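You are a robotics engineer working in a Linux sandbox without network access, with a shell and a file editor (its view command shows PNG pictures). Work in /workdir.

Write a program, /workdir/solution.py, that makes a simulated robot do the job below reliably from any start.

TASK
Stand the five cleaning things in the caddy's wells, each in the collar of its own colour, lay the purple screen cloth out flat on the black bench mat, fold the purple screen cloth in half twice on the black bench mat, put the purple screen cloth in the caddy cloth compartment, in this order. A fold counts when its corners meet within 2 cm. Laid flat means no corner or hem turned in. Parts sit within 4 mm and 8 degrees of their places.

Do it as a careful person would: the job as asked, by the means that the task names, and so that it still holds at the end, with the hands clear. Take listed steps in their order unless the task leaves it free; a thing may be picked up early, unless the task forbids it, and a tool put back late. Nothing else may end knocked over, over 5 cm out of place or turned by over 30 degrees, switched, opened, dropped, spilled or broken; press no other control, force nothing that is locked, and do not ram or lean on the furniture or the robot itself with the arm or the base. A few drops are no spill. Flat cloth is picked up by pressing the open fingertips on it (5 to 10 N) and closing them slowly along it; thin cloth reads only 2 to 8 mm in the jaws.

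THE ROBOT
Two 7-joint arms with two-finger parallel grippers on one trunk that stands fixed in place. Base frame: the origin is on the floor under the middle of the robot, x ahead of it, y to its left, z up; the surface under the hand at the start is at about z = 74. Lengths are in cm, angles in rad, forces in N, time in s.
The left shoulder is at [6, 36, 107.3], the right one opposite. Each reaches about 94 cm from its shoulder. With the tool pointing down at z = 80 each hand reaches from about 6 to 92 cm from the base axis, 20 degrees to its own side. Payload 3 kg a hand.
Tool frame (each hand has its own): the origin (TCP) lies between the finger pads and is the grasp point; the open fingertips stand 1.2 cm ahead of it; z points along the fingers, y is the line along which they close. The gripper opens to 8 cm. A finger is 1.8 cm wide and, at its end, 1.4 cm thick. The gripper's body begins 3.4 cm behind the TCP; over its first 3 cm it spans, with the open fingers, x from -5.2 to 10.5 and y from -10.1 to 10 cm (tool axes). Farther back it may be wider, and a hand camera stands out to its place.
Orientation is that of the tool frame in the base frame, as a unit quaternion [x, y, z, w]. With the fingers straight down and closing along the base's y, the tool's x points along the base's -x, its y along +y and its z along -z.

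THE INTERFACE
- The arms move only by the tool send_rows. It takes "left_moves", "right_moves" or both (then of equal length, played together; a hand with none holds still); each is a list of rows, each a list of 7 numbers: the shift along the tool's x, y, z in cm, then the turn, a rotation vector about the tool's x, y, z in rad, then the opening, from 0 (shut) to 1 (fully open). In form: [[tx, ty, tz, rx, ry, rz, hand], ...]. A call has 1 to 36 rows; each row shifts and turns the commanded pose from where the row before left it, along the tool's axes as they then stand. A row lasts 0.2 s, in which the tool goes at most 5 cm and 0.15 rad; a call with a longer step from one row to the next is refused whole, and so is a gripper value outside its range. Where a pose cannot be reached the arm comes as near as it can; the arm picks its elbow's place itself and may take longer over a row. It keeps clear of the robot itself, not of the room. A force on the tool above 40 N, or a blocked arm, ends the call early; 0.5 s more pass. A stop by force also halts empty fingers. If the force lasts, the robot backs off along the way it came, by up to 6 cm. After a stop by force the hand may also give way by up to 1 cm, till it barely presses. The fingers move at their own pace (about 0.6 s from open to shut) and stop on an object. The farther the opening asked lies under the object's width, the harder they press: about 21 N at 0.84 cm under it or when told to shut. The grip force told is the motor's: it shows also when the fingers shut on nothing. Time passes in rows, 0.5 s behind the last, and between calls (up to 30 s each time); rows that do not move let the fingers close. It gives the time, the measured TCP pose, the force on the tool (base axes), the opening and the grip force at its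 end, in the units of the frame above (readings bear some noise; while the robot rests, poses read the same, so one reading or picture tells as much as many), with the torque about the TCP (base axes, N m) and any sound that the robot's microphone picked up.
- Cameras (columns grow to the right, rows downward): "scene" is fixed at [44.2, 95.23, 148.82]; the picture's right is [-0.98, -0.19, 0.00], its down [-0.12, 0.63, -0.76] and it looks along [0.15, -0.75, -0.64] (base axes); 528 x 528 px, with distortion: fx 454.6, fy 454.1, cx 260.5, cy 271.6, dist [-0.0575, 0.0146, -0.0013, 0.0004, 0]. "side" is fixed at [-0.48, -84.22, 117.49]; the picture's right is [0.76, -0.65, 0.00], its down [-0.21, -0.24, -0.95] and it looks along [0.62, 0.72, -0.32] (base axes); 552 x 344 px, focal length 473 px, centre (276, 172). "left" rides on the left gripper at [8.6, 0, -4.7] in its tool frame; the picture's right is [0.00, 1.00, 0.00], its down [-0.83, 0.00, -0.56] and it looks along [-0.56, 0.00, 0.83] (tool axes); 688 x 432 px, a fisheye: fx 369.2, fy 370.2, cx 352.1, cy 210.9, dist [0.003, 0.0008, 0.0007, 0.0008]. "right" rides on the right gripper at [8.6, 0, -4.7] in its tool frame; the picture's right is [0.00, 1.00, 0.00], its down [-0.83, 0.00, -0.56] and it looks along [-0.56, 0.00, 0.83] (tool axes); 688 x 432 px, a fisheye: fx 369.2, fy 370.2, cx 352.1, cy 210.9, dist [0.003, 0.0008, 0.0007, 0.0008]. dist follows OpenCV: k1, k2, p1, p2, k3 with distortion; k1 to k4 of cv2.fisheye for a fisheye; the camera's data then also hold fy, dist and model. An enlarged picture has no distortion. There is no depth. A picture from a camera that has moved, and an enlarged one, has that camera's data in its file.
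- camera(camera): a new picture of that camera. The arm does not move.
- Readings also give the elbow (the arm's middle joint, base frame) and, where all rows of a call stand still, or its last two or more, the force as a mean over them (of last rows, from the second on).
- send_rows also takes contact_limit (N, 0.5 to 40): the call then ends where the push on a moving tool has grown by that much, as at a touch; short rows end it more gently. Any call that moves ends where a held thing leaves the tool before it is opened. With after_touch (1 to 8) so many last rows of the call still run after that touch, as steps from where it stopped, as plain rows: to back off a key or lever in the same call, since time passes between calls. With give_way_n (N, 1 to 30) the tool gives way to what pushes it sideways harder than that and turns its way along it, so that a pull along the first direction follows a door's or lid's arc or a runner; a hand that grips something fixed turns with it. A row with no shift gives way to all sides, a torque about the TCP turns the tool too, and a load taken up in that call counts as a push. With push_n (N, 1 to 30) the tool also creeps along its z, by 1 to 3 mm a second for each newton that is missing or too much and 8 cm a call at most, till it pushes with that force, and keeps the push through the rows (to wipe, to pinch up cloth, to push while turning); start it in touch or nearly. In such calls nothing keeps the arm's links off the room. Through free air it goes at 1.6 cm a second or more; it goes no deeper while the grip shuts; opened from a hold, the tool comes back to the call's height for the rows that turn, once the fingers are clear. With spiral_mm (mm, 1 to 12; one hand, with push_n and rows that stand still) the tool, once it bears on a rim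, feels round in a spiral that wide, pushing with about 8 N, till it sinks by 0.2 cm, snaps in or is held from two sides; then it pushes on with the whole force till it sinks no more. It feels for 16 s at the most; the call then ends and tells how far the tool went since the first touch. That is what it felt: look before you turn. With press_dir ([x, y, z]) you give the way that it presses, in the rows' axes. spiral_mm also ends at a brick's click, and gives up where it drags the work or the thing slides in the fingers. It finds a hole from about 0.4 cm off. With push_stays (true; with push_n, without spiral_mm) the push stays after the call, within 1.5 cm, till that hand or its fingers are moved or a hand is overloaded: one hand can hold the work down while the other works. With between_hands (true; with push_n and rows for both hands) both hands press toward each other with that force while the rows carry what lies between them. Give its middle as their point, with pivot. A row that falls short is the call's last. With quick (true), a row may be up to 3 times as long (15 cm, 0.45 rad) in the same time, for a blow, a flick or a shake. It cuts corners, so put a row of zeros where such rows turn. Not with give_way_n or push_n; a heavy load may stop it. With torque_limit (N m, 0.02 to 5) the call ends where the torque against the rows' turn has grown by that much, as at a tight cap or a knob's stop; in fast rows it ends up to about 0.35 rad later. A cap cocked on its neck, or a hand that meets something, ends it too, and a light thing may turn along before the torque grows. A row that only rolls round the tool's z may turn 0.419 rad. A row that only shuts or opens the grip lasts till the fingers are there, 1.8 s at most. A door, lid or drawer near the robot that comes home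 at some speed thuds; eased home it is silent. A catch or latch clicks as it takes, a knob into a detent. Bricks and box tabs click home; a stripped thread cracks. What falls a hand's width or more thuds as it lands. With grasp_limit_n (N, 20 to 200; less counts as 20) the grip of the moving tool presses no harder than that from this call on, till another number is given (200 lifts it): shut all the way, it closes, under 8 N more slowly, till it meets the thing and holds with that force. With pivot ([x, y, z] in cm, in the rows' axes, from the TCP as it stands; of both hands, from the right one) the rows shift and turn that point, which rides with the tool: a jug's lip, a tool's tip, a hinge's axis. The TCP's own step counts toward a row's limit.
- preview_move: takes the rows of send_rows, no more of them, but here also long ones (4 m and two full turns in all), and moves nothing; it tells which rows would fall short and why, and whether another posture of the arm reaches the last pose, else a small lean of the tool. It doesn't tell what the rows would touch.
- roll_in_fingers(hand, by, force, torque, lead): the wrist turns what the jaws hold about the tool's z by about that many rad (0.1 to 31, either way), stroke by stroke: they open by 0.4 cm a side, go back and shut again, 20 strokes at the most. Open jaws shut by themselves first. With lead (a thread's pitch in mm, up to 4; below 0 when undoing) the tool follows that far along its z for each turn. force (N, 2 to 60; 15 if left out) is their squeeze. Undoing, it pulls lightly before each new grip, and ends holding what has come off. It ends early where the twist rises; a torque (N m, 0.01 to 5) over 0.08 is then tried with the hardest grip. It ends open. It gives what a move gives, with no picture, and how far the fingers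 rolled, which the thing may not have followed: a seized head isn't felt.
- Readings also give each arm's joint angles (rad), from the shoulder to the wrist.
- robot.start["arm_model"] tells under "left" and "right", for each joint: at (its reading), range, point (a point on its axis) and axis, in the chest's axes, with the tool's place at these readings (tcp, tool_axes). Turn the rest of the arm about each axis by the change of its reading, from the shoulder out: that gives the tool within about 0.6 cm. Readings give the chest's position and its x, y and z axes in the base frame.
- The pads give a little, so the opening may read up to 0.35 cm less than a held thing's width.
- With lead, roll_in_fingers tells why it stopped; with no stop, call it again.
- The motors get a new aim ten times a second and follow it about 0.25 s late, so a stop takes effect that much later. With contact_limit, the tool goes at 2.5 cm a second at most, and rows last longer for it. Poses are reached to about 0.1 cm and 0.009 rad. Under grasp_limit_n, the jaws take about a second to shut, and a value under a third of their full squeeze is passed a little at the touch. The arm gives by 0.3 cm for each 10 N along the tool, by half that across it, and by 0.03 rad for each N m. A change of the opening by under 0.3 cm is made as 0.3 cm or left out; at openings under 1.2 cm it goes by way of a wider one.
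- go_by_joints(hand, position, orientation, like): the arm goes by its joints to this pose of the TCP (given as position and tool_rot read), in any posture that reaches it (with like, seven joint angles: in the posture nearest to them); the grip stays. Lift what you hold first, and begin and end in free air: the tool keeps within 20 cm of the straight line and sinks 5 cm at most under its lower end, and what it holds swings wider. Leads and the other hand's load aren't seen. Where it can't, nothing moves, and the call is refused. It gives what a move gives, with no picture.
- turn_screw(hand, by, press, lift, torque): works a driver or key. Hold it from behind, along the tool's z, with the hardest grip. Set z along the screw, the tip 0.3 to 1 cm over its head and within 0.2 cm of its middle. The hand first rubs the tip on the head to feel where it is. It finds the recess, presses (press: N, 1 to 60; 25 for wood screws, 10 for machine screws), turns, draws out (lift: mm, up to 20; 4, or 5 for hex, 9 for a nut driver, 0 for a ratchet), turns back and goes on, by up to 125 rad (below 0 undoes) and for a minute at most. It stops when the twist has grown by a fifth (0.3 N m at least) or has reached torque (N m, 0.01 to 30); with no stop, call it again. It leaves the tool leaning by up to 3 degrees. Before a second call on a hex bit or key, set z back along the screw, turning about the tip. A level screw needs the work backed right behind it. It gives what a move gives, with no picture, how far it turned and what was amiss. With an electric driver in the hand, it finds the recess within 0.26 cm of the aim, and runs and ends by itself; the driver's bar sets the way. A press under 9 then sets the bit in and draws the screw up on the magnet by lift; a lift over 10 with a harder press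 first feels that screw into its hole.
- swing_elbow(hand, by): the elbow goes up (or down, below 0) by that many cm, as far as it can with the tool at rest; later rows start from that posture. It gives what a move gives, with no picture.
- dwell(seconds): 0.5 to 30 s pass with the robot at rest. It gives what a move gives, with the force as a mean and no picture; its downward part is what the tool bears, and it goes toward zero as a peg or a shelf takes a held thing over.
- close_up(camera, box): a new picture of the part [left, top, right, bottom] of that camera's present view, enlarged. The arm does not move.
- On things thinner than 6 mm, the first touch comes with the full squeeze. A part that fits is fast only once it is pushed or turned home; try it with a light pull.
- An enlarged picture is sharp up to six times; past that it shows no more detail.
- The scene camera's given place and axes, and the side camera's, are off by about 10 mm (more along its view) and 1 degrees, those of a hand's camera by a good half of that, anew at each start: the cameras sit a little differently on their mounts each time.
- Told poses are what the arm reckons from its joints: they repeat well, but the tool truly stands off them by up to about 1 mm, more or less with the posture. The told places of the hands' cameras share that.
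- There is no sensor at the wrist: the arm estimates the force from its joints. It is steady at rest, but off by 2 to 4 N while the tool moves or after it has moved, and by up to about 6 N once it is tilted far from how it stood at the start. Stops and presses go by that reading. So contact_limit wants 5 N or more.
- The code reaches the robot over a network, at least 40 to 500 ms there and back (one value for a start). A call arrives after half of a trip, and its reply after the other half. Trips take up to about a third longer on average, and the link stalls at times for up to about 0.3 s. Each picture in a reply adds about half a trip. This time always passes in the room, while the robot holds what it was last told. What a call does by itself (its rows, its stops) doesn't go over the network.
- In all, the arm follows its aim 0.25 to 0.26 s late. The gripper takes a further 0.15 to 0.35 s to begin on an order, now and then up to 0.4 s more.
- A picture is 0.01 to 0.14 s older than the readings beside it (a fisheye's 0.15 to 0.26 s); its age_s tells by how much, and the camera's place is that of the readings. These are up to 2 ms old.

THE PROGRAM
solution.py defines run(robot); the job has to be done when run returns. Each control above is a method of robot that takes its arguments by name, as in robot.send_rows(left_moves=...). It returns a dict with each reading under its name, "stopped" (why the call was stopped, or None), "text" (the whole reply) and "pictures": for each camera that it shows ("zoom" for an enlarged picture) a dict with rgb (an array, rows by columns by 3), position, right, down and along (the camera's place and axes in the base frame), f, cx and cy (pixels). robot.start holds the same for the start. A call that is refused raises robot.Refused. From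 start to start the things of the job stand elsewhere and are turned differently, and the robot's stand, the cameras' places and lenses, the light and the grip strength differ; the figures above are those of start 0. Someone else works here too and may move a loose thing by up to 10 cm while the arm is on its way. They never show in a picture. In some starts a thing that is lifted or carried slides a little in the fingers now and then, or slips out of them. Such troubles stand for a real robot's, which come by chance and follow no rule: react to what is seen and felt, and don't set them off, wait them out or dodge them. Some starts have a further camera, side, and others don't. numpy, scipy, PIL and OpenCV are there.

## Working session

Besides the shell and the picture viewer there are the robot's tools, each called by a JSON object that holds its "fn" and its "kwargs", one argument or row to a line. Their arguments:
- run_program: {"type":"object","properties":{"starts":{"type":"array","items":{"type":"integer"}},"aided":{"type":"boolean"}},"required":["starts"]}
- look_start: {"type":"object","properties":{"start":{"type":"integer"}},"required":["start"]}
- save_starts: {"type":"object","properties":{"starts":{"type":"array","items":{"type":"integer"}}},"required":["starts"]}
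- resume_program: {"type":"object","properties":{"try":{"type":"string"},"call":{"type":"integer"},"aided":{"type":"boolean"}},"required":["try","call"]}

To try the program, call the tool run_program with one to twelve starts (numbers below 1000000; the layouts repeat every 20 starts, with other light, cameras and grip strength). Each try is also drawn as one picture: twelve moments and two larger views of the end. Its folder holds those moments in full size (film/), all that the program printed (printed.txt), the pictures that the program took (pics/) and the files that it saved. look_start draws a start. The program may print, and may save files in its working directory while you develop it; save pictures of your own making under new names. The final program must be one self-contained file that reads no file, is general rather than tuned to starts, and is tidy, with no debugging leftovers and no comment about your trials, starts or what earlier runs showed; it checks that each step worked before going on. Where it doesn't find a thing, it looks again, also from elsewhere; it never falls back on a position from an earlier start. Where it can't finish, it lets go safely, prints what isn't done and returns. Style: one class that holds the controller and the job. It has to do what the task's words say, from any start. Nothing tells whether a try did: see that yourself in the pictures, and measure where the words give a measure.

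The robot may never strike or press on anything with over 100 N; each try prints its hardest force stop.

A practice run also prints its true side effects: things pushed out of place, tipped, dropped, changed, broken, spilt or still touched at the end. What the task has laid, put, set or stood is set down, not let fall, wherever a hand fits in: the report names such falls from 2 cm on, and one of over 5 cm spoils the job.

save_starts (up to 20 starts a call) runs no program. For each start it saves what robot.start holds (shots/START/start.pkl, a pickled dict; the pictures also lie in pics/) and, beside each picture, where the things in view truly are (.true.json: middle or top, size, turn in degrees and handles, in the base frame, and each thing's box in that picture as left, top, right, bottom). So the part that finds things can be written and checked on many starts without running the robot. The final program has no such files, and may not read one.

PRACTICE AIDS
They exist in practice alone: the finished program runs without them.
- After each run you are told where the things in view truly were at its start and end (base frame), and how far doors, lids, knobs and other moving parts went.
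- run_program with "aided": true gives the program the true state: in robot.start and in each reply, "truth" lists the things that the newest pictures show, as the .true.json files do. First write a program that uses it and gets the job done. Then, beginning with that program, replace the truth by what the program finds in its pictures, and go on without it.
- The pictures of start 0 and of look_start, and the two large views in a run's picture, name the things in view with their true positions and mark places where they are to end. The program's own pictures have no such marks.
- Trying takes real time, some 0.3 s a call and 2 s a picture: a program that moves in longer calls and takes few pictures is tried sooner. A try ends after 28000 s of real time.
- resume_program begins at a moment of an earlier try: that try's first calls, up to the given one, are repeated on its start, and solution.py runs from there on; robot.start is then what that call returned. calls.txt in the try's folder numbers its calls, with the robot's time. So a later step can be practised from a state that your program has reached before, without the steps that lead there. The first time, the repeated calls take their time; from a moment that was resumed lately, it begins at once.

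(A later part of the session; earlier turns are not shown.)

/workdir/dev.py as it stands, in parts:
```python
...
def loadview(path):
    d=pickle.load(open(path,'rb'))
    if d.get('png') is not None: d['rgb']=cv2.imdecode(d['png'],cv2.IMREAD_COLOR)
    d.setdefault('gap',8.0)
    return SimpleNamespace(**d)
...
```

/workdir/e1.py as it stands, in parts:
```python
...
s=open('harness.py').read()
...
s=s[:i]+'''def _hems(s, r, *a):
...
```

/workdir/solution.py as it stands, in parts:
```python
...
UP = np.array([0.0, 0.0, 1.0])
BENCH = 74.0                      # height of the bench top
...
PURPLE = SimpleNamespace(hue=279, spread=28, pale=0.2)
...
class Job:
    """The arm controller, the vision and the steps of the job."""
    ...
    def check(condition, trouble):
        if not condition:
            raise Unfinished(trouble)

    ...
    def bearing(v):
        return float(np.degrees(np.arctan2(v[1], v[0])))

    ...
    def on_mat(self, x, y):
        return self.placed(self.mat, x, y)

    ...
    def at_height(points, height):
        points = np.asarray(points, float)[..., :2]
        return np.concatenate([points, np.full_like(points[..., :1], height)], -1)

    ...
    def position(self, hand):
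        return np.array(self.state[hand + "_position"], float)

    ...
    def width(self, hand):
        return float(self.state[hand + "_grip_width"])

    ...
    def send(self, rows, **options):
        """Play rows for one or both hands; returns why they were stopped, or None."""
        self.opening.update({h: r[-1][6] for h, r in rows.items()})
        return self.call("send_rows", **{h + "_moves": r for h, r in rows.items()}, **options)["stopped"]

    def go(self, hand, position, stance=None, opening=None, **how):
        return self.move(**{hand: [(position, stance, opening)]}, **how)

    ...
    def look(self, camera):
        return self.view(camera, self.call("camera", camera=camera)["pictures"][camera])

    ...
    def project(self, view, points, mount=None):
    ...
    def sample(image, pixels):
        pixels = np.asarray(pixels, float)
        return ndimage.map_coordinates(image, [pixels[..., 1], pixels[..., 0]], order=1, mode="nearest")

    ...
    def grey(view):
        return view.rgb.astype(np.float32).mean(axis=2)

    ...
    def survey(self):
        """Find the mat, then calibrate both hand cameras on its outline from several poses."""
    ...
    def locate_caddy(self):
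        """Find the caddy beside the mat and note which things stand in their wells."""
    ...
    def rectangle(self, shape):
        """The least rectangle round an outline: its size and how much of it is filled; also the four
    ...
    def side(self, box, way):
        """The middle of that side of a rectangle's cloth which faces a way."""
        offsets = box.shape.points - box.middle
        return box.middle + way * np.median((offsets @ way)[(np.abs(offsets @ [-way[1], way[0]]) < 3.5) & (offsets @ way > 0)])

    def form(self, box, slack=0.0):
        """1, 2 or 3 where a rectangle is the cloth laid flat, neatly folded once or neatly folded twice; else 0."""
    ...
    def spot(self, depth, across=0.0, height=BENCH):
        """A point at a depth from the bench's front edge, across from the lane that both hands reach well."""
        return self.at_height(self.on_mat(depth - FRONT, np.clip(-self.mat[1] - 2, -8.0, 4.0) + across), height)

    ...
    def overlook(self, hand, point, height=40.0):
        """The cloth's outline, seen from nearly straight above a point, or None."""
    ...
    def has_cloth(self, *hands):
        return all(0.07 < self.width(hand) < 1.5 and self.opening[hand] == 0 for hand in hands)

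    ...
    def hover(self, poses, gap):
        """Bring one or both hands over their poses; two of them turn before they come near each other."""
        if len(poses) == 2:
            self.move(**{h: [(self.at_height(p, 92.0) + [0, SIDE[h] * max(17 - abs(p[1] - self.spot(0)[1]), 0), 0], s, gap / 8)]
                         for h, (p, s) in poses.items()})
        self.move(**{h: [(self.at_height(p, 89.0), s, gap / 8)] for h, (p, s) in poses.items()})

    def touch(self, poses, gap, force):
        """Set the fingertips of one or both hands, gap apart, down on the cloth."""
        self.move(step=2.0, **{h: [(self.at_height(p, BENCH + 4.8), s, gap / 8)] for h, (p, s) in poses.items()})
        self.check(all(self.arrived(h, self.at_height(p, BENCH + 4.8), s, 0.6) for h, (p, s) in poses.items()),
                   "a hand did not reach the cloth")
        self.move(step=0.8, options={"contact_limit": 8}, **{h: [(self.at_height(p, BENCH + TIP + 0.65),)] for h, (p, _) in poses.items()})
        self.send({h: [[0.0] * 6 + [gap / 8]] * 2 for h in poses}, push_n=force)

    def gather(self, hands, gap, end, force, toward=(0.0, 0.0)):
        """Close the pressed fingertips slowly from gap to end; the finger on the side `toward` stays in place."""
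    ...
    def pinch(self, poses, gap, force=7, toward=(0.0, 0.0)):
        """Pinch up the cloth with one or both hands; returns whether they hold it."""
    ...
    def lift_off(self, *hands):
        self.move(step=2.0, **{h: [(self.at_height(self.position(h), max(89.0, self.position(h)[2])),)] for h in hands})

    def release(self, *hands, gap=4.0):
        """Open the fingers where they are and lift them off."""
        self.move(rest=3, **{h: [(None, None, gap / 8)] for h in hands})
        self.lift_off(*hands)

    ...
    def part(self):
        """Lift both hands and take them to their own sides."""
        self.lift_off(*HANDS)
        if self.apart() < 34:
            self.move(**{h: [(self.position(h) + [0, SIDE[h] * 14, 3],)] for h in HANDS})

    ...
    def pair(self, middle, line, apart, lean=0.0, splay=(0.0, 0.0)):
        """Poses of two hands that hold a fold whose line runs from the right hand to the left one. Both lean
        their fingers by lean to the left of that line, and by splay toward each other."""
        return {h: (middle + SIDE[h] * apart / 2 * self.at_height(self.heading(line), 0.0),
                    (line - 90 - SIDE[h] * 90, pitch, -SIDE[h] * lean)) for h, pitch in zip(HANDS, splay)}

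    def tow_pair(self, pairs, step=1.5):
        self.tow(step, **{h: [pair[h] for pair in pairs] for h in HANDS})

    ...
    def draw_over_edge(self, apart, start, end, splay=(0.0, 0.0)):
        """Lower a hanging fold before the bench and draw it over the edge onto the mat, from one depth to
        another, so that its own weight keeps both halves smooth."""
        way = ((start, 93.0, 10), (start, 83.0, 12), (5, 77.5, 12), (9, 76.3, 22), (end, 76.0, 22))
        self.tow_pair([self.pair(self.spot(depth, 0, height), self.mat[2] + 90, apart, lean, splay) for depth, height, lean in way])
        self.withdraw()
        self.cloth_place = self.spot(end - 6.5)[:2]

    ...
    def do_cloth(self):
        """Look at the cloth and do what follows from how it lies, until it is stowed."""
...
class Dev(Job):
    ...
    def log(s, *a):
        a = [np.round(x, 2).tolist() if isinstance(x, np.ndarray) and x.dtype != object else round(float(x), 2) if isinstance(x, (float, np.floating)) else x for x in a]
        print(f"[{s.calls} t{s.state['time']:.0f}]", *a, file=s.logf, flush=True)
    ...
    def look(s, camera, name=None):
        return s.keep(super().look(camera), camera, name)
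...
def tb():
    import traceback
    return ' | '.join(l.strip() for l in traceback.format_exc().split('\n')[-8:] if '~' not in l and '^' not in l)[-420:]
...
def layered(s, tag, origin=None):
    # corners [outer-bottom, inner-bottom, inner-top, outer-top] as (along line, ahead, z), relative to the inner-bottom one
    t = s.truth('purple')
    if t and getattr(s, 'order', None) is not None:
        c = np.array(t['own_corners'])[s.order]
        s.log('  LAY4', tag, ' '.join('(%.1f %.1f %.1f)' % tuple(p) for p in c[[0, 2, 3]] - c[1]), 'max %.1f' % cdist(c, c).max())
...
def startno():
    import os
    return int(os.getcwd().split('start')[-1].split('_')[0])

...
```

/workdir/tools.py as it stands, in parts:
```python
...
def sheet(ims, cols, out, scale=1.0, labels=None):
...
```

```bash
cd /workdir; cat > exp7.py <<'E'
def arch(s, hem, box, tag):
    view = s.look("right", 'arch%03d' % (s.calls + 1))
    depth = np.arange(-1.5, 12, 0.1); out = []
    tint = s.tint(view, PURPLE) / (s.grey(view) + 10)
    ref = np.median(s.sample(tint, s.project(view, s.at_height(hem + np.outer([-2.5, -2, 2, 2.5], [0, 0]) + np.outer([-6.5, -6, 6, 6.5], box.leftward) + 1.5 * box.inward, BENCH))))
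    for aside in (-1.0, 0.0, 1.0):
        t = s.sample(tint, s.project(view, s.at_height(hem + aside * box.leftward + np.outer(depth, box.inward), BENCH)))
        out.append(depth[np.argmax(t > 0.5 * ref)] if (t > 0.5 * ref).any() else 12)
    s.log('  ARCH', tag, np.array(out), 'ref', ref, 'z', s.position('right')[2], 'w', s.width('right')); layered(s, tag)
    return max(out)
def fold_again(s, box):
    line, hem, crease = s.bearing(box.inward), s.side(box, -box.inward), s.side(box, box.inward)
    far = {"left": (crease - 1.2 * box.inward, (line - 180, 10, 0))}
    near = {"right": (hem + 1.3 * box.inward, (line, 16, 0))}
    s.hover({**far, **near}, 4.5)
    sets = [(8.0, 5), (7.0, 12), (8.0, 12), (7.0, 5)]; k = s.N // 20 + s.N; sets = sets[k % 4:] + sets[:k % 4]
    for i, (gap, force) in enumerate(sets + sets[:2]):
        s.touch(near, gap, force)
        end = gap - s.AMOUNT
        s.gather(near, gap, end, force)
        d = arch(s, hem, box, 'gathered %g %g' % (gap, force))
        if i >= s.TRIALS and d > 2.5: break
        s.send({'right': [[0.0] * 6 + [g / 8] for g in [*np.arange(end + 0.4, gap + 0.01, 0.4), gap, gap, gap]]}, push_n=force)
        arch(s, hem, box, 'opened')
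    else:
        s.log('NO ARCH'); s.lift_off('right'); s.part()
        return Job.fold_again(s, box)
    s.go('right', s.position('right') + s.LIFT * UP, step=0.3, rest=1)
    arch(s, hem, box, 'lifted')
    s.send({'right': [[0.0] * 6 + [g / 8] for g in [*np.arange(end - 0.7, 0, -0.7), 0, 0, 0, 0]]})
    arch(s, hem, box, 'shut')
    s.check(s.has_cloth('right'), 'the arch was not caught')
    s.check(s.pinch(far, 4.5), "the crease could not be pinched")
    apart, middle = s.apart(), (s.position("left") + s.position("right")) / 2
    splay = (10, 15)
    s.tow_pair([s.pair(s.at_height(middle, 93.0), turned, apart, 0, splay) for turned in np.linspace(line + 10, 90, 9)])
    s.draw_over_edge(apart, max(-5.5, 27.0 - s.spot(0)[0]), 21.5, splay)
    s.part()
Job.old_fold_again = Job.fold_again
_old = Job.fold_again
def _wrap(s, box):
    Job.fold_again = _old
    try: return fold_again(s, box)
    finally: Job.fold_again = _wrap
Job.fold_again = _wrap
def grip_roll(s, place, lean):
    shape = s.overlook("left", place, 30.0)
    s.check(shape and s.form(s.rectangle(shape), 1.5) == 3, "the packet no longer lay as it was left")
    box = s.rectangle(shape); gap = 4.0 if lean == 8 else 5.5
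    lean = 8 if lean == 13 else lean
    poses = {"left": (s.side(box, box.inward) + (lean / 15 + 1.3 - gap / 2) * box.inward, (s.bearing(box.inward) - 90, 0, -lean))}
    s.hover(poses, gap); s.log('  GAP', gap, lean)
    if s.pinch(poses, gap, 7, -box.inward) and s.width('left') < 0.215 and gap == 4.0:
        s.go('left', s.position('left') - 0.9 * UP, step=0.6)
        s.release('left'); return False
    return s.has_cloth('left')
Job.grip_roll = grip_roll
def run(robot):
    j = Dev(robot); n = j.N = startno(); j.cap = 600
    j.TRIALS = 2 * (n // 20 % 2); j.AMOUNT = 2.0 if n % 2 else 2.6; j.LIFT = 0.5; j.log('VAR', j.TRIALS, j.AMOUNT)
    shown = j.shown
    j.shown = lambda box, slack: shown(box, 0.8 if j.stage == 2 else slack)
    try:
        j.survey(); j.locate_caddy(); j.cloth_place = j.on_mat(-3, -41)
        j.do_cloth(); j.log('DONE')
    except Exception as e:
        j.log(tb())
    j.log('END')
E
python3 dev.py exp7.py; python3 -c "import ast;ast.parse(open('solution.py').read())"
```

```text
(no output)
```

{"fn": "run_program", "kwargs": {
  "starts": [261,262,267,272,276,279,283,286,287,292,295,296],
  "aided": true
}}

```text
start 261: the program ran to its end; ended at 602 s after 253 calls; force stops 0; side effects: none; picture: runs/060_start261/film.png
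truly, at the start (base frame, cm): blue screen spray middle [52.9, -37.1, 79.5], turned 47.0 degrees; red screen brush middle [52.3, 38.4, 78.5], turned -95.0 degrees; green polish jar middle [54.9, 53.0, 76.9], turned -134.0 degrees; yellow swab tube middle [50.2, -42.6, 78.0], turned 51.0 degrees; orange dust blower middle [78.0, -52.9, 79.2], turned 18.0 degrees; purple screen cloth middle [65.9, -50.5, 76.0], its own corners [[61.2, -40.0, 76.0], [65.8, -48.4, 74.1], [73.6, -52.0, 74.1], [67.4, -43.0, 74.5]], 21% lying open; black bench mat top [71.5, -4.0, 74.0], turned -90.0 degrees; caddy cloth compartment top [67.6, 38.5, 74.5], turned 90.0 degrees; screen care caddy middle [70.2, 38.5, 75.5], turned -90.0 degrees
truly, at the end (base frame, cm): blue screen spray middle [52.9, -37.1, 79.5], turned 47.0 degrees; red screen brush middle [52.3, 38.4, 78.5], turned -95.0 degrees; green polish jar middle [54.9, 53.0, 76.9], turned -134.0 degrees; yellow swab tube middle [50.2, -42.6, 78.0], turned 51.0 degrees; orange dust blower middle [78.0, -52.9, 79.2], turned 18.0 degrees; purple screen cloth middle [55.1, -2.0, 73.0], its own corners [[46.1, 13.5, 66.2], [46.4, -16.9, 66.4], [69.7, -18.1, 74.1], [69.7, 13.4, 74.1]], 78% lying open; black bench mat top [71.5, -4.0, 74.0], turned -90.0 degrees; caddy cloth compartment top [67.6, 38.5, 74.5], turned 90.0 degrees; screen care caddy middle [70.2, 38.5, 75.5], turned -90.0 degrees; caddy leaflet middle [94.9, 49.2, 87.3], turned -89.0 degrees

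start 262: the program ran to its end; ended at 601 s after 220 calls; force stops 0; side effects: sc cloth is still touched; picture: runs/060_start262/film.png
truly, at the start (base frame, cm): blue screen spray middle [50.7, -37.6, 79.5], turned -101.0 degrees; red screen brush middle [47.1, 37.7, 78.5], turned -71.0 degrees; green polish jar middle [51.1, 57.5, 76.9], turned -166.0 degrees; yellow swab tube middle [52.6, -44.4, 78.0], turned 46.0 degrees; orange dust blower middle [86.7, -31.6, 79.2], turned -87.0 degrees; purple screen cloth middle [60.8, -35.6, 76.1], its own corners [[55.7, -24.7, 75.7], [60.4, -33.3, 74.1], [66.3, -41.8, 74.1], [66.5, -28.1, 74.2]], 23% lying open; black bench mat top [66.4, 1.0, 74.0], turned -90.0 degrees; caddy cloth compartment top [62.6, 43.5, 74.5], turned 90.0 degrees; screen care caddy middle [65.2, 43.5, 75.5], turned -90.0 degrees
truly, at the end (base frame, cm): blue screen spray middle [50.7, -37.6, 79.5], turned -101.0 degrees; red screen brush middle [47.1, 37.7, 78.5], turned -71.0 degrees; green polish jar middle [51.1, 57.5, 76.9], turned -166.0 degrees; yellow swab tube middle [52.2, -44.1, 78.0], turned 41.0 degrees; orange dust blower middle [86.7, -31.6, 79.2], turned -87.0 degrees; purple screen cloth middle [57.6, -30.8, 75.3], its own corners [[58.7, -40.8, 74.8], [61.9, -19.5, 74.0], [53.3, -15.3, 74.6], [54.3, -33.7, 74.1]], 35% lying open; black bench mat top [66.4, 1.0, 74.0], turned -90.0 degrees; caddy cloth compartment top [62.6, 43.5, 74.5], turned 90.0 degrees; green signal board middle [58.2, -74.0, 76.3], turned 0.0 degrees; screen care caddy middle [65.2, 43.5, 75.5], turned -90.0 degrees; slim speaker middle [73.2, -78.5, 75.2], turned -87.0 degrees; brown supply board middle [58.2, -83.0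, 76.8], turned 0.0 degrees; grey replacement remote middle [53.7, 65.5, 74.9], turned 2.0 degrees

start 267: the program ran to its end; ended at 601 s after 274 calls; force stops 0; side effects: sc cloth is still touched; picture: runs/060_start267/film.png
truly, at the start (base frame, cm): blue screen spray middle [49.1, -35.5, 79.5], turned 11.0 degrees; red screen brush middle [47.2, 45.0, 78.5], turned -73.0 degrees; green polish jar middle [46.0, 50.3, 76.9], turned 178.0 degrees; yellow swab tube middle [73.2, -47.1, 78.0], turned -119.0 degrees; orange dust blower middle [85.0, -34.6, 79.2], turned -141.0 degrees; purple screen cloth middle [60.2, -44.8, 76.0], its own corners [[55.2, -35.0, 76.9], [61.2, -42.8, 74.1], [67.1, -46.8, 74.1], [60.3, -38.4, 76.3]], 19% lying open; black bench mat top [66.4, 1.0, 74.0], turned -90.0 degrees; caddy cloth compartment top [62.6, 43.5, 74.5], turned 90.0 degrees; screen care caddy middle [65.2, 43.5, 75.5], turned -90.0 degrees
truly, at the end (base frame, cm): blue screen spray middle [49.1, -35.5, 79.5], turned 11.0 degrees; red screen brush middle [47.2, 45.0, 78.5], turned -73.0 degrees; green polish jar middle [46.0, 50.3, 76.9], turned 178.0 degrees; yellow swab tube middle [73.2, -47.1, 78.0], turned -119.0 degrees; orange dust blower middle [85.0, -34.6, 79.2], turned -141.0 degrees; purple screen cloth middle [49.5, -1.9, 74.4], its own corners [[37.7, 12.7, 74.6], [37.8, -16.2, 74.8], [64.7, -17.6, 75.0], [64.6, 13.6, 74.1]], 90% lying open; black bench mat top [66.4, 1.0, 74.0], turned -90.0 degrees; caddy cloth compartment top [62.6, 43.5, 74.5], turned 90.0 degrees; green feed bar middle [46.9, 14.0, 45.7], turned 0.0 degrees; white support pin middle [46.9, -16.3, 45.4], turned 90.0 degrees; white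 support pin middle [46.9, -11.7, 45.4], turned 90.0 degrees; white support pin middle [46.9, -20.9, 45.4], turned 90.0 degrees; white support pin middle [46.9, -7.1, 45.4], turned 90.0 degrees; white support pin middle [46.9, -2.5, 45.4], turned 90.0 degrees; short light strip middle [63.9, -18.4, 45.6], turned 180.0 degrees; short light strip middle [63.9, 20.4, 45.6], turned 0.0 degrees

start 272: the program ran to its end; ended at 600 s after 264 calls; force stops 0; side effects: none; picture: runs/060_start272/film.png
truly, at the start (base frame, cm): blue screen spray middle [50.5, -32.2, 79.5], turned -37.0 degrees; red screen brush middle [52.2, 50.2, 78.5], turned -118.0 degrees; green polish jar middle [52.7, 41.5, 76.9], turned -129.0 degrees; yellow swab tube middle [53.7, -40.4, 78.0], turned -47.0 degrees; orange dust blower middle [83.8, -28.1, 79.2], turned -92.0 degrees; purple screen cloth middle [65.6, -31.4, 76.0], its own corners [[56.4, -25.0, 76.9], [63.9, -29.8, 74.1], [72.9, -32.9, 74.9], [62.2, -26.1, 76.9]], 24% lying open; black bench mat top [71.4, 6.0, 74.0], turned -90.0 degrees; caddy cloth compartment top [67.6, 48.5, 74.5], turned 90.0 degrees; screen care caddy middle [70.2, 48.5, 75.5], turned -90.0 degrees
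truly, at the end (base frame, cm): blue screen spray middle [50.5, -32.2, 79.5], turned -37.0 degrees; red screen brush middle [52.2, 50.2, 78.5], turned -118.0 degrees; green polish jar middle [52.7, 41.5, 76.9], turned -129.0 degrees; yellow swab tube middle [53.7, -40.4, 78.0], turned -47.0 degrees; orange dust blower middle [87.4, -32.1, 75.7], turned -133.0 degrees; purple screen cloth middle [55.6, -2.8, 73.3], its own corners [[67.5, -19.1, 74.1], [71.5, 11.6, 74.6], [45.3, 13.2, 68.9], [45.6, -16.5, 66.1]], 79% lying open; black bench mat top [71.4, 6.0, 74.0], turned -90.0 degrees; caddy cloth compartment top [67.6, 48.5, 74.5], turned 90.0 degrees; green job board middle [75.7, 6.0, 44.0], turned -90.0 degrees; screen care caddy middle [70.2, 48.5, 75.5], turned -90.0 degrees

start 276: the program ran to its end; ended at 600 s after 245 calls; force stops 0; side effects: sc cloth is still touched; picture: runs/060_start276/film.png
truly, at the start (base frame, cm): blue screen spray middle [49.0, -44.2, 79.5], turned 11.0 degrees; red screen brush middle [47.2, 42.1, 78.5], turned -93.0 degrees; green polish jar middle [47.5, 56.6, 76.9], turned 54.0 degrees; yellow swab tube middle [50.1, -31.9, 78.0], turned 110.0 degrees; orange dust blower middle [83.3, -42.2, 79.2], turned 60.0 degrees; purple screen cloth middle [61.5, -43.7, 75.9], its own corners [[55.4, -34.0, 76.0], [62.1, -41.3, 74.1], [70.2, -45.8, 74.1], [59.0, -36.4, 78.3]], 22% lying open; black bench mat top [66.4, 1.0, 74.0], turned -90.0 degrees; caddy cloth compartment top [62.6, 43.5, 74.5], turned 90.0 degrees; screen care caddy middle [65.2, 43.5, 75.5], turned -90.0 degrees
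truly, at the end (base frame, cm): blue screen spray middle [49.0, -44.2, 79.5], turned 11.0 degrees; red screen brush middle [47.2, 42.1, 78.5], turned -93.0 degrees; green polish jar middle [47.5, 56.6, 76.9], turned 54.0 degrees; yellow swab tube middle [46.6, -27.3, 75.2], turned -8.0 degrees; orange dust blower middle [83.3, -42.2, 79.2], turned 60.0 degrees; purple screen cloth middle [56.9, -26.5, 75.3], its own corners [[56.4, -25.4, 74.1], [61.0, -6.2, 74.1], [60.4, -31.7, 74.1], [56.5, -44.5, 74.1]], 48% lying open; black bench mat top [66.4, 1.0, 74.0], turned -90.0 degrees; caddy cloth compartment top [62.6, 43.5, 74.5], turned 90.0 degrees; green signal board middle [58.2, -74.0, 76.3], turned 0.0 degrees; green job board middle [70.7, 1.0, 44.0], turned -90.0 degrees; slim speaker middle [73.2, -78.5, 75.2], turned -87.0 degrees; brown supply board middle [58.2, -83.0, 76.8], turned 0.0 degrees; green feed bar middle [46.9, 14.0, 45.7], turned 0.0 degrees

start 279: the program ran to its end; ended at 602 s after 263 calls; force stops 0; side effects: sc cloth is still touched; picture: runs/060_start279/film.png
truly, at the start (base frame, cm): blue screen spray middle [50.8, -35.7, 79.5], turned 96.0 degrees; red screen brush middle [52.4, 51.0, 78.5], turned -96.0 degrees; green polish jar middle [52.4, 39.7, 76.9], turned 94.0 degrees; yellow swab tube middle [55.8, -31.6, 78.0], turned -172.0 degrees; orange dust blower middle [79.1, -29.4, 79.2], turned 10.0 degrees; purple screen cloth middle [70.5, -37.7, 75.8], its own corners [[68.2, -26.2, 77.4], [70.5, -35.1, 74.1], [76.0, -45.3, 74.1], [75.6, -30.0, 74.5]], 24% lying open; black bench mat top [71.4, 6.0, 74.0], turned -90.0 degrees; caddy cloth compartment top [67.6, 48.5, 74.5], turned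 90.0 degrees
truly, at the end (base frame, cm): blue screen spray middle [50.8, -35.7, 79.5], turned 96.0 degrees; red screen brush middle [52.4, 51.0, 78.5], turned -96.0 degrees; green polish jar middle [52.4, 39.7, 76.9], turned 94.0 degrees; yellow swab tube middle [55.8, -31.7, 78.0], turned -172.0 degrees; orange dust blower middle [79.1, -29.4, 79.2], turned 10.0 degrees; purple screen cloth middle [59.8, -1.7, 74.3], its own corners [[52.6, 13.6, 74.3], [54.3, -16.0, 74.2], [52.3, -16.8, 74.1], [52.5, 13.2, 74.2]], 49% lying open; black bench mat top [71.4, 6.0, 74.0], turned -90.0 degrees; caddy cloth compartment top [67.6, 48.5, 74.5], turned 90.0 degrees; green feed bar middle [51.9, 19.0, 45.7], turned 0.0 degrees; screen care caddy middle [70.2, 48.5, 75.5], turned -90.0 degrees; green job board middle [75.7, 6.0, 44.0], turned -90.0 degrees

start 283: the program ran to its end; ended at 600 s after 234 calls; force stops 0; side effects: sc cloth is still touched; picture: runs/060_start283/film.png
truly, at the start (base frame, cm): blue screen spray middle [52.3, -22.3, 79.5], turned 48.0 degrees; red screen brush middle [54.4, 56.0, 78.5], turned -82.0 degrees; green polish jar middle [53.0, 45.2, 76.9], turned -123.0 degrees; yellow swab tube middle [55.7, -29.6, 78.0], turned 136.0 degrees; orange dust blower middle [80.6, -28.7, 79.2], turned 29.0 degrees; purple screen cloth middle [70.9, -33.5, 75.9], its own corners [[67.1, -23.6, 76.6], [70.9, -31.4, 74.1], [77.2, -35.2, 74.1], [69.5, -25.7, 77.5]], 21% lying open; black bench mat top [71.4, 11.0, 74.0], turned -90.0 degrees; caddy cloth compartment top [67.6, 53.5, 74.5], turned 90.0 degrees
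truly, at the end (base frame, cm): blue screen spray middle [52.3, -22.3, 79.5], turned 48.0 degrees; red screen brush middle [54.4, 56.0, 78.5], turned -82.0 degrees; green polish jar middle [53.0, 45.2, 76.9], turned -123.0 degrees; yellow swab tube middle [55.7, -29.6, 78.0], turned 136.0 degrees; orange dust blower middle [80.6, -28.7, 79.2], turned 29.0 degrees; purple screen cloth middle [60.0, 3.1, 74.1], its own corners [[52.4, 18.2, 74.7], [52.7, -11.6, 74.5], [52.6, -12.4, 74.1], [52.8, 17.9, 74.5]], 50% lying open; black bench mat top [71.4, 11.0, 74.0], turned -90.0 degrees; caddy cloth compartment top [67.6, 53.5, 74.5], turned 90.0 degrees; white support pin middle [51.9, 2.9, 45.4], turned 90.0 degrees; white support pin middle [51.9, 7.5, 45.4], turned 90.0 degrees; white support pin middle [51.9, -1.7, 45.4], turned 90.0 degrees; white support pin middle [51.9, -6.3, 45.4], turned 90.0 degrees; white support pin middle [51.9, -10.9, 45.4], turned 90.0 degrees; green feed bar middle [51.9, 24.0, 45.7], turned 0.0 degrees; green job board middle [75.7, 11.0, 44.0], turned -90.0 degrees

start 286: the program ran to its end; ended at 571 s after 240 calls; force stops 0; side effects: none; picture: runs/060_start286/film.png
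truly, at the start (base frame, cm): blue screen spray middle [41.9, -36.0, 79.5], turned -177.0 degrees; red screen brush middle [41.7, 42.8, 78.5], turned -81.0 degrees; green polish jar middle [38.6, 28.2, 76.9], turned -177.0 degrees; yellow swab tube middle [40.5, -48.4, 78.0], turned 146.0 degrees; orange dust blower middle [88.9, -40.8, 79.2], turned -153.0 degrees; purple screen cloth middle [59.6, -49.7, 75.7], its own corners [[55.7, -39.7, 76.6], [58.5, -48.1, 74.1], [64.8, -50.8, 74.1], [61.3, -42.2, 74.4]], 22% lying open; black bench mat top [61.4, -4.0, 74.0], turned -90.0 degrees; caddy cloth compartment top [57.6, 38.5, 74.5], turned 90.0 degrees; screen care caddy middle [60.2, 38.5, 75.5], turned -90.0 degrees
truly, at the end (base frame, cm): blue screen spray middle [41.9, -36.0, 79.5], turned -177.0 degrees; red screen brush middle [41.7, 42.8, 78.5], turned -81.0 degrees; green polish jar middle [38.6, 28.2, 76.9], turned -177.0 degrees; yellow swab tube middle [40.5, -48.4, 78.0], turned 146.0 degrees; orange dust blower middle [88.9, -40.8, 79.2], turned -153.0 degrees; purple screen cloth middle [57.3, 39.6, 74.9], its own corners [[63.9, 31.3, 74.6], [62.9, 30.8, 74.7], [63.3, 30.6, 74.9], [64.2, 33.3, 74.7]], 26% lying open; black bench mat top [61.4, -4.0, 74.0], turned -90.0 degrees; caddy cloth compartment top [57.6, 38.5, 74.5], turned 90.0 degrees; screen care caddy middle [60.2, 38.5, 75.5], turned -90.0 degrees; caddy leaflet middle [84.7, 49.0, 87.3], turned -90.0 degrees; grey replacement remote middle [48.7, 60.5, 74.9], turned 2.0 degrees; red tape gun middle [56.1, 71.0, 76.9], turned 0.0 degrees

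start 287: the program ran to its end; ended at 600 s after 248 calls; force stops 0; side effects: none; picture: runs/060_start287/film.png
truly, at the start (base frame, cm): blue screen spray middle [49.1, -35.5, 79.5], turned 11.0 degrees; red screen brush middle [47.2, 45.0, 78.5], turned -73.0 degrees; green polish jar middle [45.9, 50.3, 76.9], turned 178.0 degrees; yellow swab tube middle [73.3, -47.1, 78.0], turned -119.0 degrees; orange dust blower middle [85.0, -34.5, 79.2], turned -141.0 degrees; purple screen cloth middle [60.2, -44.7, 76.0], its own corners [[55.2, -34.9, 76.9], [61.2, -42.7, 74.1], [67.1, -46.8, 74.1], [60.3, -38.4, 76.3]], 19% lying open; black bench mat top [66.4, 1.0, 74.0], turned -90.0 degrees; caddy cloth compartment top [62.6, 43.5, 74.5], turned 90.0 degrees; screen care caddy middle [65.2, 43.5, 75.5], turned -90.0 degrees
truly, at the end (base frame, cm): blue screen spray middle [49.1, -35.5, 79.5], turned 11.0 degrees; red screen brush middle [47.2, 45.0, 78.5], turned -73.0 degrees; green polish jar middle [45.9, 50.3, 76.9], turned 178.0 degrees; yellow swab tube middle [73.3, -47.1, 78.0], turned -119.0 degrees; orange dust blower middle [85.0, -34.5, 79.2], turned -141.0 degrees; purple screen cloth middle [54.9, -2.1, 74.2], its own corners [[47.2, 12.6, 74.3], [47.4, -16.4, 74.2], [47.2, -17.1, 74.1], [47.3, 12.5, 74.1]], 49% lying open; black bench mat top [66.4, 1.0, 74.0], turned -90.0 degrees; caddy cloth compartment top [62.6, 43.5, 74.5], turned 90.0 degrees; screen care caddy middle [65.2, 43.5, 75.5], turned -90.0 degrees; grey replacement remote middle [53.7, 65.5, 74.9], turned 2.0 degrees

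start 292: the program ran to its end; ended at 606 s after 219 calls; force stops 0; side effects: sc cloth is still touched; picture: runs/060_start292/film.png
truly, at the start (base frame, cm): blue screen spray middle [50.5, -32.2, 79.5], turned -37.0 degrees; red screen brush middle [52.2, 50.2, 78.5], turned -118.0 degrees; green polish jar middle [52.7, 41.5, 76.9], turned -129.0 degrees; yellow swab tube middle [53.7, -40.4, 78.0], turned -47.0 degrees; orange dust blower middle [83.8, -28.1, 79.2], turned -92.0 degrees; purple screen cloth middle [65.6, -31.4, 76.0], its own corners [[56.4, -25.0, 76.9], [63.9, -29.8, 74.1], [72.9, -32.9, 74.9], [62.2, -26.1, 76.9]], 24% lying open; black bench mat top [71.4, 6.0, 74.0], turned -90.0 degrees; caddy cloth compartment top [67.6, 48.5, 74.5], turned 90.0 degrees; screen care caddy middle [70.2, 48.5, 75.5], turned -90.0 degrees
truly, at the end (base frame, cm): blue screen spray middle [50.5, -32.2, 79.5], turned -37.0 degrees; red screen brush middle [52.2, 50.2, 78.5], turned -118.0 degrees; green polish jar middle [52.7, 41.5, 76.9], turned -129.0 degrees; yellow swab tube middle [53.7, -40.4, 78.0], turned -47.0 degrees; orange dust blower middle [83.8, -28.1, 79.2], turned -92.0 degrees; purple screen cloth middle [61.0, 6.5, 102.1], its own corners [[64.4, 2.8, 118.3], [60.3, 0.1, 96.1], [67.5, 8.1, 84.6], [67.3, 4.9, 93.9]], 11% lying open; black bench mat top [71.4, 6.0, 74.0], turned -90.0 degrees; caddy cloth compartment top [67.6, 48.5, 74.5], turned 90.0 degrees; screen care caddy middle [70.2, 48.5, 75.5], turned -90.0 degrees; grey replacement remote middle [58.7, 70.5, 74.9], turned 2.0 degrees

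start 295: the program ran to its end; ended at 601 s after 243 calls; force stops 0; side effects: none; picture: runs/060_start295/film.png
truly, at the start (base frame, cm): blue screen spray middle [75.5, -36.2, 79.5], turned 130.0 degrees; red screen brush middle [45.7, 45.2, 78.5], turned -100.0 degrees; green polish jar middle [47.5, 37.1, 76.9], turned -163.0 degrees; yellow swab tube middle [48.0, -35.8, 78.0], turned -91.0 degrees; orange dust blower middle [89.3, -34.6, 79.2], turned -150.0 degrees; purple screen cloth middle [61.3, -40.0, 75.9], its own corners [[54.5, -30.9, 75.9], [61.8, -39.1, 74.1], [66.6, -44.5, 74.1], [64.1, -29.7, 74.1]], 24% lying open; black bench mat top [66.4, 1.0, 74.0], turned -90.0 degrees; caddy cloth compartment top [62.6, 43.5, 74.5], turned 90.0 degrees; brown supply board middle [58.2, -83.0, 76.8], turned 0.0 degrees; green signal board middle [58.2, -74.0, 76.3], turned 0.0 degrees; slim speaker middle [73.2, -78.5, 75.2], turned -87.0 degrees; screen care caddy middle [65.2, 43.5, 75.5], turned -90.0 degrees
truly, at the end (base frame, cm): blue screen spray middle [75.5, -36.2, 79.5], turned 130.0 degrees; red screen brush middle [45.7, 45.2, 78.5], turned -100.0 degrees; green polish jar middle [47.5, 37.1, 76.9], turned -163.0 degrees; yellow swab tube middle [48.0, -35.8, 78.0], turned -91.0 degrees; orange dust blower middle [89.3, -34.6, 79.2], turned -150.0 degrees; purple screen cloth middle [63.1, -2.3, 74.1], its own corners [[78.3, 14.4, 74.1], [78.0, -15.7, 74.1], [48.1, -18.8, 74.1], [46.7, 12.3, 74.3]], 100% lying open; black bench mat top [66.4, 1.0, 74.0], turned -90.0 degrees; caddy cloth compartment top [62.6, 43.5, 74.5], turned 90.0 degrees; screen care caddy middle [65.2, 43.5, 75.5], turned -90.0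 degrees

start 296: the program ran to its end; ended at 601 s after 247 calls; force stops 0; side effects: sc swabs is still touched; picture: runs/060_start296/film.png
truly, at the start (base frame, cm): blue screen spray middle [49.0, -44.3, 79.5], turned 11.0 degrees; red screen brush middle [47.2, 42.0, 78.5], turned -93.0 degrees; green polish jar middle [47.5, 56.6, 76.9], turned 54.0 degrees; yellow swab tube middle [50.1, -31.9, 78.0], turned 110.0 degrees; orange dust blower middle [83.3, -42.2, 79.2], turned 60.0 degrees; purple screen cloth middle [61.5, -43.7, 75.9], its own corners [[55.4, -34.0, 76.0], [62.0, -41.3, 74.1], [70.2, -45.8, 74.1], [59.0, -36.4, 78.3]], 22% lying open; black bench mat top [66.4, 1.0, 74.0], turned -90.0 degrees; caddy cloth compartment top [62.6, 43.5, 74.5], turned 90.0 degrees; screen care caddy middle [65.2, 43.5, 75.5], turned -90.0 degrees
truly, at the end (base frame, cm): blue screen spray middle [49.0, -44.3, 79.5], turned 11.0 degrees; red screen brush middle [47.2, 42.0, 78.5], turned -93.0 degrees; green polish jar middle [47.5, 56.6, 76.9], turned 54.0 degrees; yellow swab tube middle [50.1, -31.9, 78.0], turned 110.0 degrees; orange dust blower middle [83.3, -42.2, 79.2], turned 60.0 degrees; purple screen cloth middle [58.8, -32.0, 74.8], its own corners [[58.7, -37.1, 74.4], [59.7, -26.1, 75.7], [55.5, -21.3, 74.1], [62.9, -24.8, 74.4]], 34% lying open; black bench mat top [66.4, 1.0, 74.0], turned -90.0 degrees; caddy cloth compartment top [62.6, 43.5, 74.5], turned 90.0 degrees; screen care caddy middle [65.2, 43.5, 75.5], turned -90.0 degrees; grey replacement remote middle [53.7, 65.5, 74.9], turned 2.0 degrees
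```

```bash
cd /workdir; for s in 261 262 267 272 276 279 283 286 287 292 295 296; do echo "== $s $(grep VAR runs/060_start$s/log.txt | cut -d' ' -f3-)"; awk '/LAY4 strip/{p=1} p{print} /BOX/{p=0}' runs/060_start$s/log.txt | grep -E "ARCH|BOX|TROUBLE|widths|held|pinch|BARE" | sed 's/^\[\([0-9]*\) t[0-9]*\] */\1 /; s/gathered/G/; s/ ref [0-9.]*//; s/ at \[[^]]*\]//' | grep -v opened | cut -c1-170 | head -14; done
```

```text
== 261 VAR 2 2.0
115 ARCH G 8 12 [0.9, 4.6, 1.6] z 75.6 w 5.86
118 TROUBLE a hand did not reach the cloth
124 BOX 2 size [16.1, 32.2] fill 0.96 gaps [0.4, 0.7, 0.2, 0.3] | open 0.51 top 74.8 d [0.2, 0.3, 30.1, 30.2, 30.2, 30.3] z 74.3
131 ARCH G 8 12 [1.1, 5.0, 1.4] z 75.6 w 5.7
134 TROUBLE a hand did not reach the cloth
140 BOX 2 size [16.3, 32.1] fill 0.95 gaps [0.5, 0.7, 0.2, 0.4] | open 0.51 top 75.3 d [0.3, 0.5, 29.4, 29.6, 29.9, 30.1] z 74.3
200 ARCH G 8 12 [0.5, 0.8, 0.5] z 75.59 w 6.01
203 TROUBLE a hand did not reach the cloth
209 BOX 2 size [16.2, 32.0] fill 0.97 gaps [0.3, 0.4, 0.2, 0.3] | open 0.51 top 74.8 d [0.4, 0.6, 30.3, 30.5, 30.8, 31.0] z 74.3
216 ARCH G 8 12 [1.3, 4.2, 1.5] z 75.59 w 5.98
219 TROUBLE a hand did not reach the cloth
225 BOX 2 size [16.3, 32.2] fill 0.96 gaps [0.6, 0.2, 0.3, 0.2] | open 0.51 top 75.0 d [0.2, 0.8, 29.8, 29.8, 30.5, 30.5] z 74.3
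== 262 VAR 2 2.6
== 267 VAR 2 2.0
117 ARCH G 8 5 [0.2, 0.2, 0.2] z 75.6 w 5.85
124 ARCH G 7 12 [0.4, 0.0, 0.3] z 75.6 w 4.9
127 TROUBLE a hand did not reach the cloth
132 BOX 2 size [16.1, 31.8] fill 0.97 gaps [0.5, 0.4, 0.2, 0.3] | open 0.49 top 75.2 d [0.3, 0.6, 29.8, 30.1, 30.3, 30.6] z 74.2
139 ARCH G 8 5 [0.2, 0.8, 0.2] z 75.61 w 5.91
146 ARCH G 7 12 [0.6, 3.0, 0.4] z 75.6 w 4.96
149 TROUBLE a hand did not reach the cloth
154 BOX 2 size [16.2, 31.9] fill 0.96 gaps [0.5, 0.3, 0.4, 0.2] | open 0.49 top 75.4 d [0.4, 0.8, 29.0, 29.3, 29.7, 30.0] z 74.2
215 ARCH G 8 5 [-0.2, -0.2, -0.2] z 75.61 w 5.91
222 ARCH G 7 12 [1.3, 0.6, 0.1] z 75.61 w 4.93
225 TROUBLE a hand did not reach the cloth
230 BOX 2 size [16.1, 32.0] fill 0.97 gaps [0.6, 0.4, 0.3, 0.3] | open 0.51 top 75.2 d [0.4, 0.8, 29.5, 29.9, 30.1, 30.5] z 74.2
237 ARCH G 8 5 [0.0, 0.0, 0.0] z 75.64 w 5.94
244 ARCH G 7 12 [-0.1, -0.2, 1.2] z 75.59 w 4.96
== 272 VAR 2 2.6
119 ARCH G 7 12 [0.9, -1.0, -0.2] z 75.64 w 4.25
126 ARCH G 8 12 [2.1, 1.2, 0.2] z 75.62 w 5.43
133 ARCH G 7 5 [1.0, 0.1, 0.2] z 75.63 w 4.42
140 ARCH G 8 5 [1.3, 1.0, 0.3] z 75.62 w 5.35
147 ARCH G 7 12 [2.3, 0.0, -0.3] z 75.61 w 4.44
154 ARCH G 8 12 [3.3, 1.0, 0.3] z 75.62 w 5.35
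156 ARCH lifted [0.5, 1.0, 0.4] z 75.63 w 5.39
158 ARCH shut [0.7, 1.6, 0.5] z 75.62 w 0.35
163 pinch ok l 0.31 12.5
166 LAY4 held (2.2 0.4 -0.4) (-3.4 3.2 -0.4) (1.8 -0.6 -0.3) max 6.4
166 widths 0.31 0.37 13.3 40.5
174 BOX 0 size [18.6, 17.3] fill 0.85 gaps [0.8, 3.0, 0.3, 0.1] | open 0.27 top 77.9 d [1.1, 1.7, 2.3, 4.6, 6.2, 6.3] z 74.5
== 276 VAR 2 2.6
128 ARCH G 7 12 [2.7, 1.7, 0.6] z 75.56 w 4.31
131 TROUBLE a hand did not reach the cloth
136 BOX 0 size [16.0, 32.5] fill 0.96 gaps [1.2, 0.6, 0.5, 0.3] | open 0.5 top 75.4 d [1.2, 2.4, 28.8, 30.0, 30.3, 31.5] z 74.6
143 ARCH G 7 12 [1.0, 1.2, 0.6] z 75.57 w 4.28
146 TROUBLE a hand did not reach the cloth
151 BOX 0 size [16.1, 32.5] fill 0.95 gaps [1.4, 0.4, 0.6, 0.3] | open 0.49 top 75.4 d [1.2, 2.3, 28.5, 29.7, 30.0, 31.2] z 74.6
== 279 VAR 2 2.0
115 ARCH G 8 5 [0.2, 0.1, 0.1] z 75.63 w 5.7
122 ARCH G 7 12 [0.3, 1.3, 0.6] z 75.62 w 4.89
125 TROUBLE a hand did not reach the cloth
130 BOX 2 size [16.2, 31.9] fill 0.97 gaps [0.5, 0.2, 0.2, 0.3] | open 0.49 top 74.9 d [0.1, 0.8, 29.9, 29.9, 30.6, 30.6] z 74.4
138 ARCH G 8 5 [0.0, 0.0, -0.4] z 75.61 w 5.86
145 ARCH G 7 12 [0.8, 0.0, -0.1] z 75.59 w 4.83
148 TROUBLE a hand did not reach the cloth
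154 BOX 2 size [16.2, 32.1] fill 0.96 gaps [0.5, 0.3, 0.3, 0.2] | open 0.49 top 75.2 d [0.3, 0.9, 29.1, 29.4, 29.9, 30.2] z 74.4
214 ARCH G 8 5 [0.2, -0.6, 0.1] z 75.6 w 5.89
221 ARCH G 7 12 [0.1, 0.1, 0.2] z 75.59 w 4.86
224 TROUBLE a hand did not reach the cloth
230 BOX 2 size [16.2, 32.2] fill 0.96 gaps [0.6, 0.4, 0.2, 0.2] | open 0.51 top 74.9 d [0.2, 0.7, 29.7, 29.8, 30.3, 30.4] z 74.4
237 ARCH G 8 5 [0.7, 1.3, 0.7] z 75.6 w 5.86
244 ARCH G 7 12 [0.8, -0.4, 0.9] z 75.59 w 4.86
== 283 VAR 0 2.0
121 ARCH G 7 12 [0.2, 0.3, -0.4] z 75.62 w 4.85
124 TROUBLE a hand did not reach the cloth
130 BOX 2 size [16.0, 32.1] fill 0.97 gaps [0.4, 0.4, 0.1, 0.2] | open 0.5 top 74.8 d [0.6, 0.7, 29.5, 30.0, 30.0, 30.5] z 74.8
138 ARCH G 7 12 [0.4, 0.5, 0.2] z 75.62 w 4.9
141 TROUBLE a hand did not reach the cloth
147 BOX 2 size [16.1, 32.0] fill 0.96 gaps [0.1, 0.5, 0.2, 0.2] | open 0.5 top 75.2 d [0.7, 1.0, 29.0, 29.5, 29.9, 30.4] z 74.8
219 ARCH G 7 12 [0.1, 0.8, 0.1] z 75.64 w 4.9
222 TROUBLE a hand did not reach the cloth
228 BOX 2 size [16.0, 32.1] fill 0.97 gaps [0.3, 0.4, 0.2, 0.1] | open 0.5 top 75.0 d [0.5, 0.9, 29.5, 29.8, 30.3, 30.6] z 74.7
== 286 VAR 0 2.6
195 ARCH G 8 5 [0.5, 0.8, 0.7] z 75.6 w 5.38
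202 ARCH G 7 12 [0.7, 2.8, 2.4] z 75.58 w 4.22
204 ARCH lifted [0.7, 0.4, 2.8] z 75.64 w 4.32
206 ARCH shut [0.7, 1.5, 0.6] z 75.66 w 0.43
211 pinch ok l 0.17 44.2
214 LAY4 held (2.0 -1.4 0.0) (-0.2 -0.5 0.0) (1.7 -0.3 0.3) max 2.4
214 widths 0.17 0.43 43.8 26.6
222 BOX 3 size [16.4, 16.7] fill 0.93 gaps [0.7, 0.7, 0.4, 0.2] | open 0.26 top 76.8 d [0.5, 1.3, 1.8, 1.8, 2.3, 2.5] z 74.4
== 287 VAR 0 2.0
125 ARCH G 7 12 [0.3, 0.2, 0.4] z 75.66 w 4.85
132 ARCH G 8 12 [0.8, 0.2, 1.3] z 75.67 w 5.87
135 TROUBLE a hand did not reach the cloth
140 BOX 2 size [16.2, 31.9] fill 0.96 gaps [0.5, 0.5, 0.4, 0.3] | open 0.49 top 75.1 d [0.6, 0.6, 29.2, 29.7, 29.8, 30.3] z 74.4
147 ARCH G 7 12 [0.9, 0.2, 0.5] z 75.65 w 4.88
150 TROUBLE a hand did not reach the cloth
155 BOX 2 size [16.0, 31.9] fill 0.96 gaps [0.6, 0.4, 0.3, 0.4] | open 0.49 top 75.3 d [0.6, 0.8, 28.8, 29.3, 29.6, 30.1] z 74.4
227 ARCH G 7 12 [0.2, -0.2, -0.1] z 75.65 w 4.88
230 TROUBLE a hand did not reach the cloth
235 BOX 2 size [16.1, 32.1] fill 0.97 gaps [0.7, 0.5, 0.3, 0.3] | open 0.49 top 75.0 d [0.4, 0.7, 29.5, 29.6, 30.1, 30.2] z 74.3
242 ARCH G 7 12 [0.2, 0.1, -0.2] z 75.66 w 4.82
245 TROUBLE a hand did not reach the cloth
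== 292 VAR 0 2.6
157 ARCH G 8 12 [0.7, 1.9, 1.7] z 75.66 w 5.34
164 ARCH G 7 5 [0.6, 1.9, 0.2] z 75.67 w 4.41
171 ARCH G 8 5 [2.2, 3.6, 2.1] z 75.67 w 5.37
173 ARCH lifted [4.2, 3.5, 0.3] z 75.92 w 5.34
175 ARCH shut [1.2, 1.1, 0.4] z 75.95 w 0.26
180 pinch ok l 0.17 33.1
184 LAY4 held (-0.1 0.0 -0.2) (-4.0 2.1 -0.3) (-0.8 0.0 0.2) max 4.5
184 widths 0.17 0.38 32.6 33.0
192 BOX 0 size [19.4, 16.6] fill 0.89 gaps [0.9, 2.2, 1.4, 0.3] | open 0.28 top 76.3 d [0.2, 0.8, 0.9, 3.9, 4.5, 4.5] z 74.6
== 295 VAR 0 2.0
== 296 VAR 0 2.6
116 ARCH G 8 12 [2.5, 3.1, 0.9] z 75.61 w 5.32
118 ARCH lifted [2.6, 3.3, 1.0] z 75.72 w 5.3
120 ARCH shut [0.4, 2.3, 0.5] z 75.77 w 0.26
125 pinch ok l 0.29 19.3
128 LAY4 held (1.8 -0.7 -0.2) (-0.1 0.1 0.3) (1.4 -1.4 0.0) max 2.1
128 widths 0.31 0.26 19.5 43.8
136 BOX 0 size [17.6, 16.5] fill 0.94 gaps [0.7, 1.2, 0.4, 0.2] | open 0.27 top 76.6 d [0.4, 0.8, 1.9, 2.0, 2.2, 2.2] z 74.6
```

```bash
cd /workdir; cat > ar.py <<'E'
from dev import *
from tools import sheet
ims=[];lab=[]
for a in sys.argv[2:]:
    st,*cs=a.split(':')
    for c in cs:
        v=loadview(f'/workdir/runs/{sys.argv[1]}_start{st}/arch{int(c):03d}.pkl')
        im=v.rgb[150:350,150:550].astype(float); im=np.clip(255*(im/np.percentile(im,97))**0.7,0,255).astype(np.uint8)
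        ims.append(im); lab.append(f'{st}:{c}')
sheet(ims,4,'v/a.png',1.0,lab)
E
python3 ar.py 060 261:115:117:200:216 267:117:119:124:126 272:119:126:154:158 286:195:202:204:206 296:116:118:120 283:121 292:157:171:173:175
```

```text
(no output)
```

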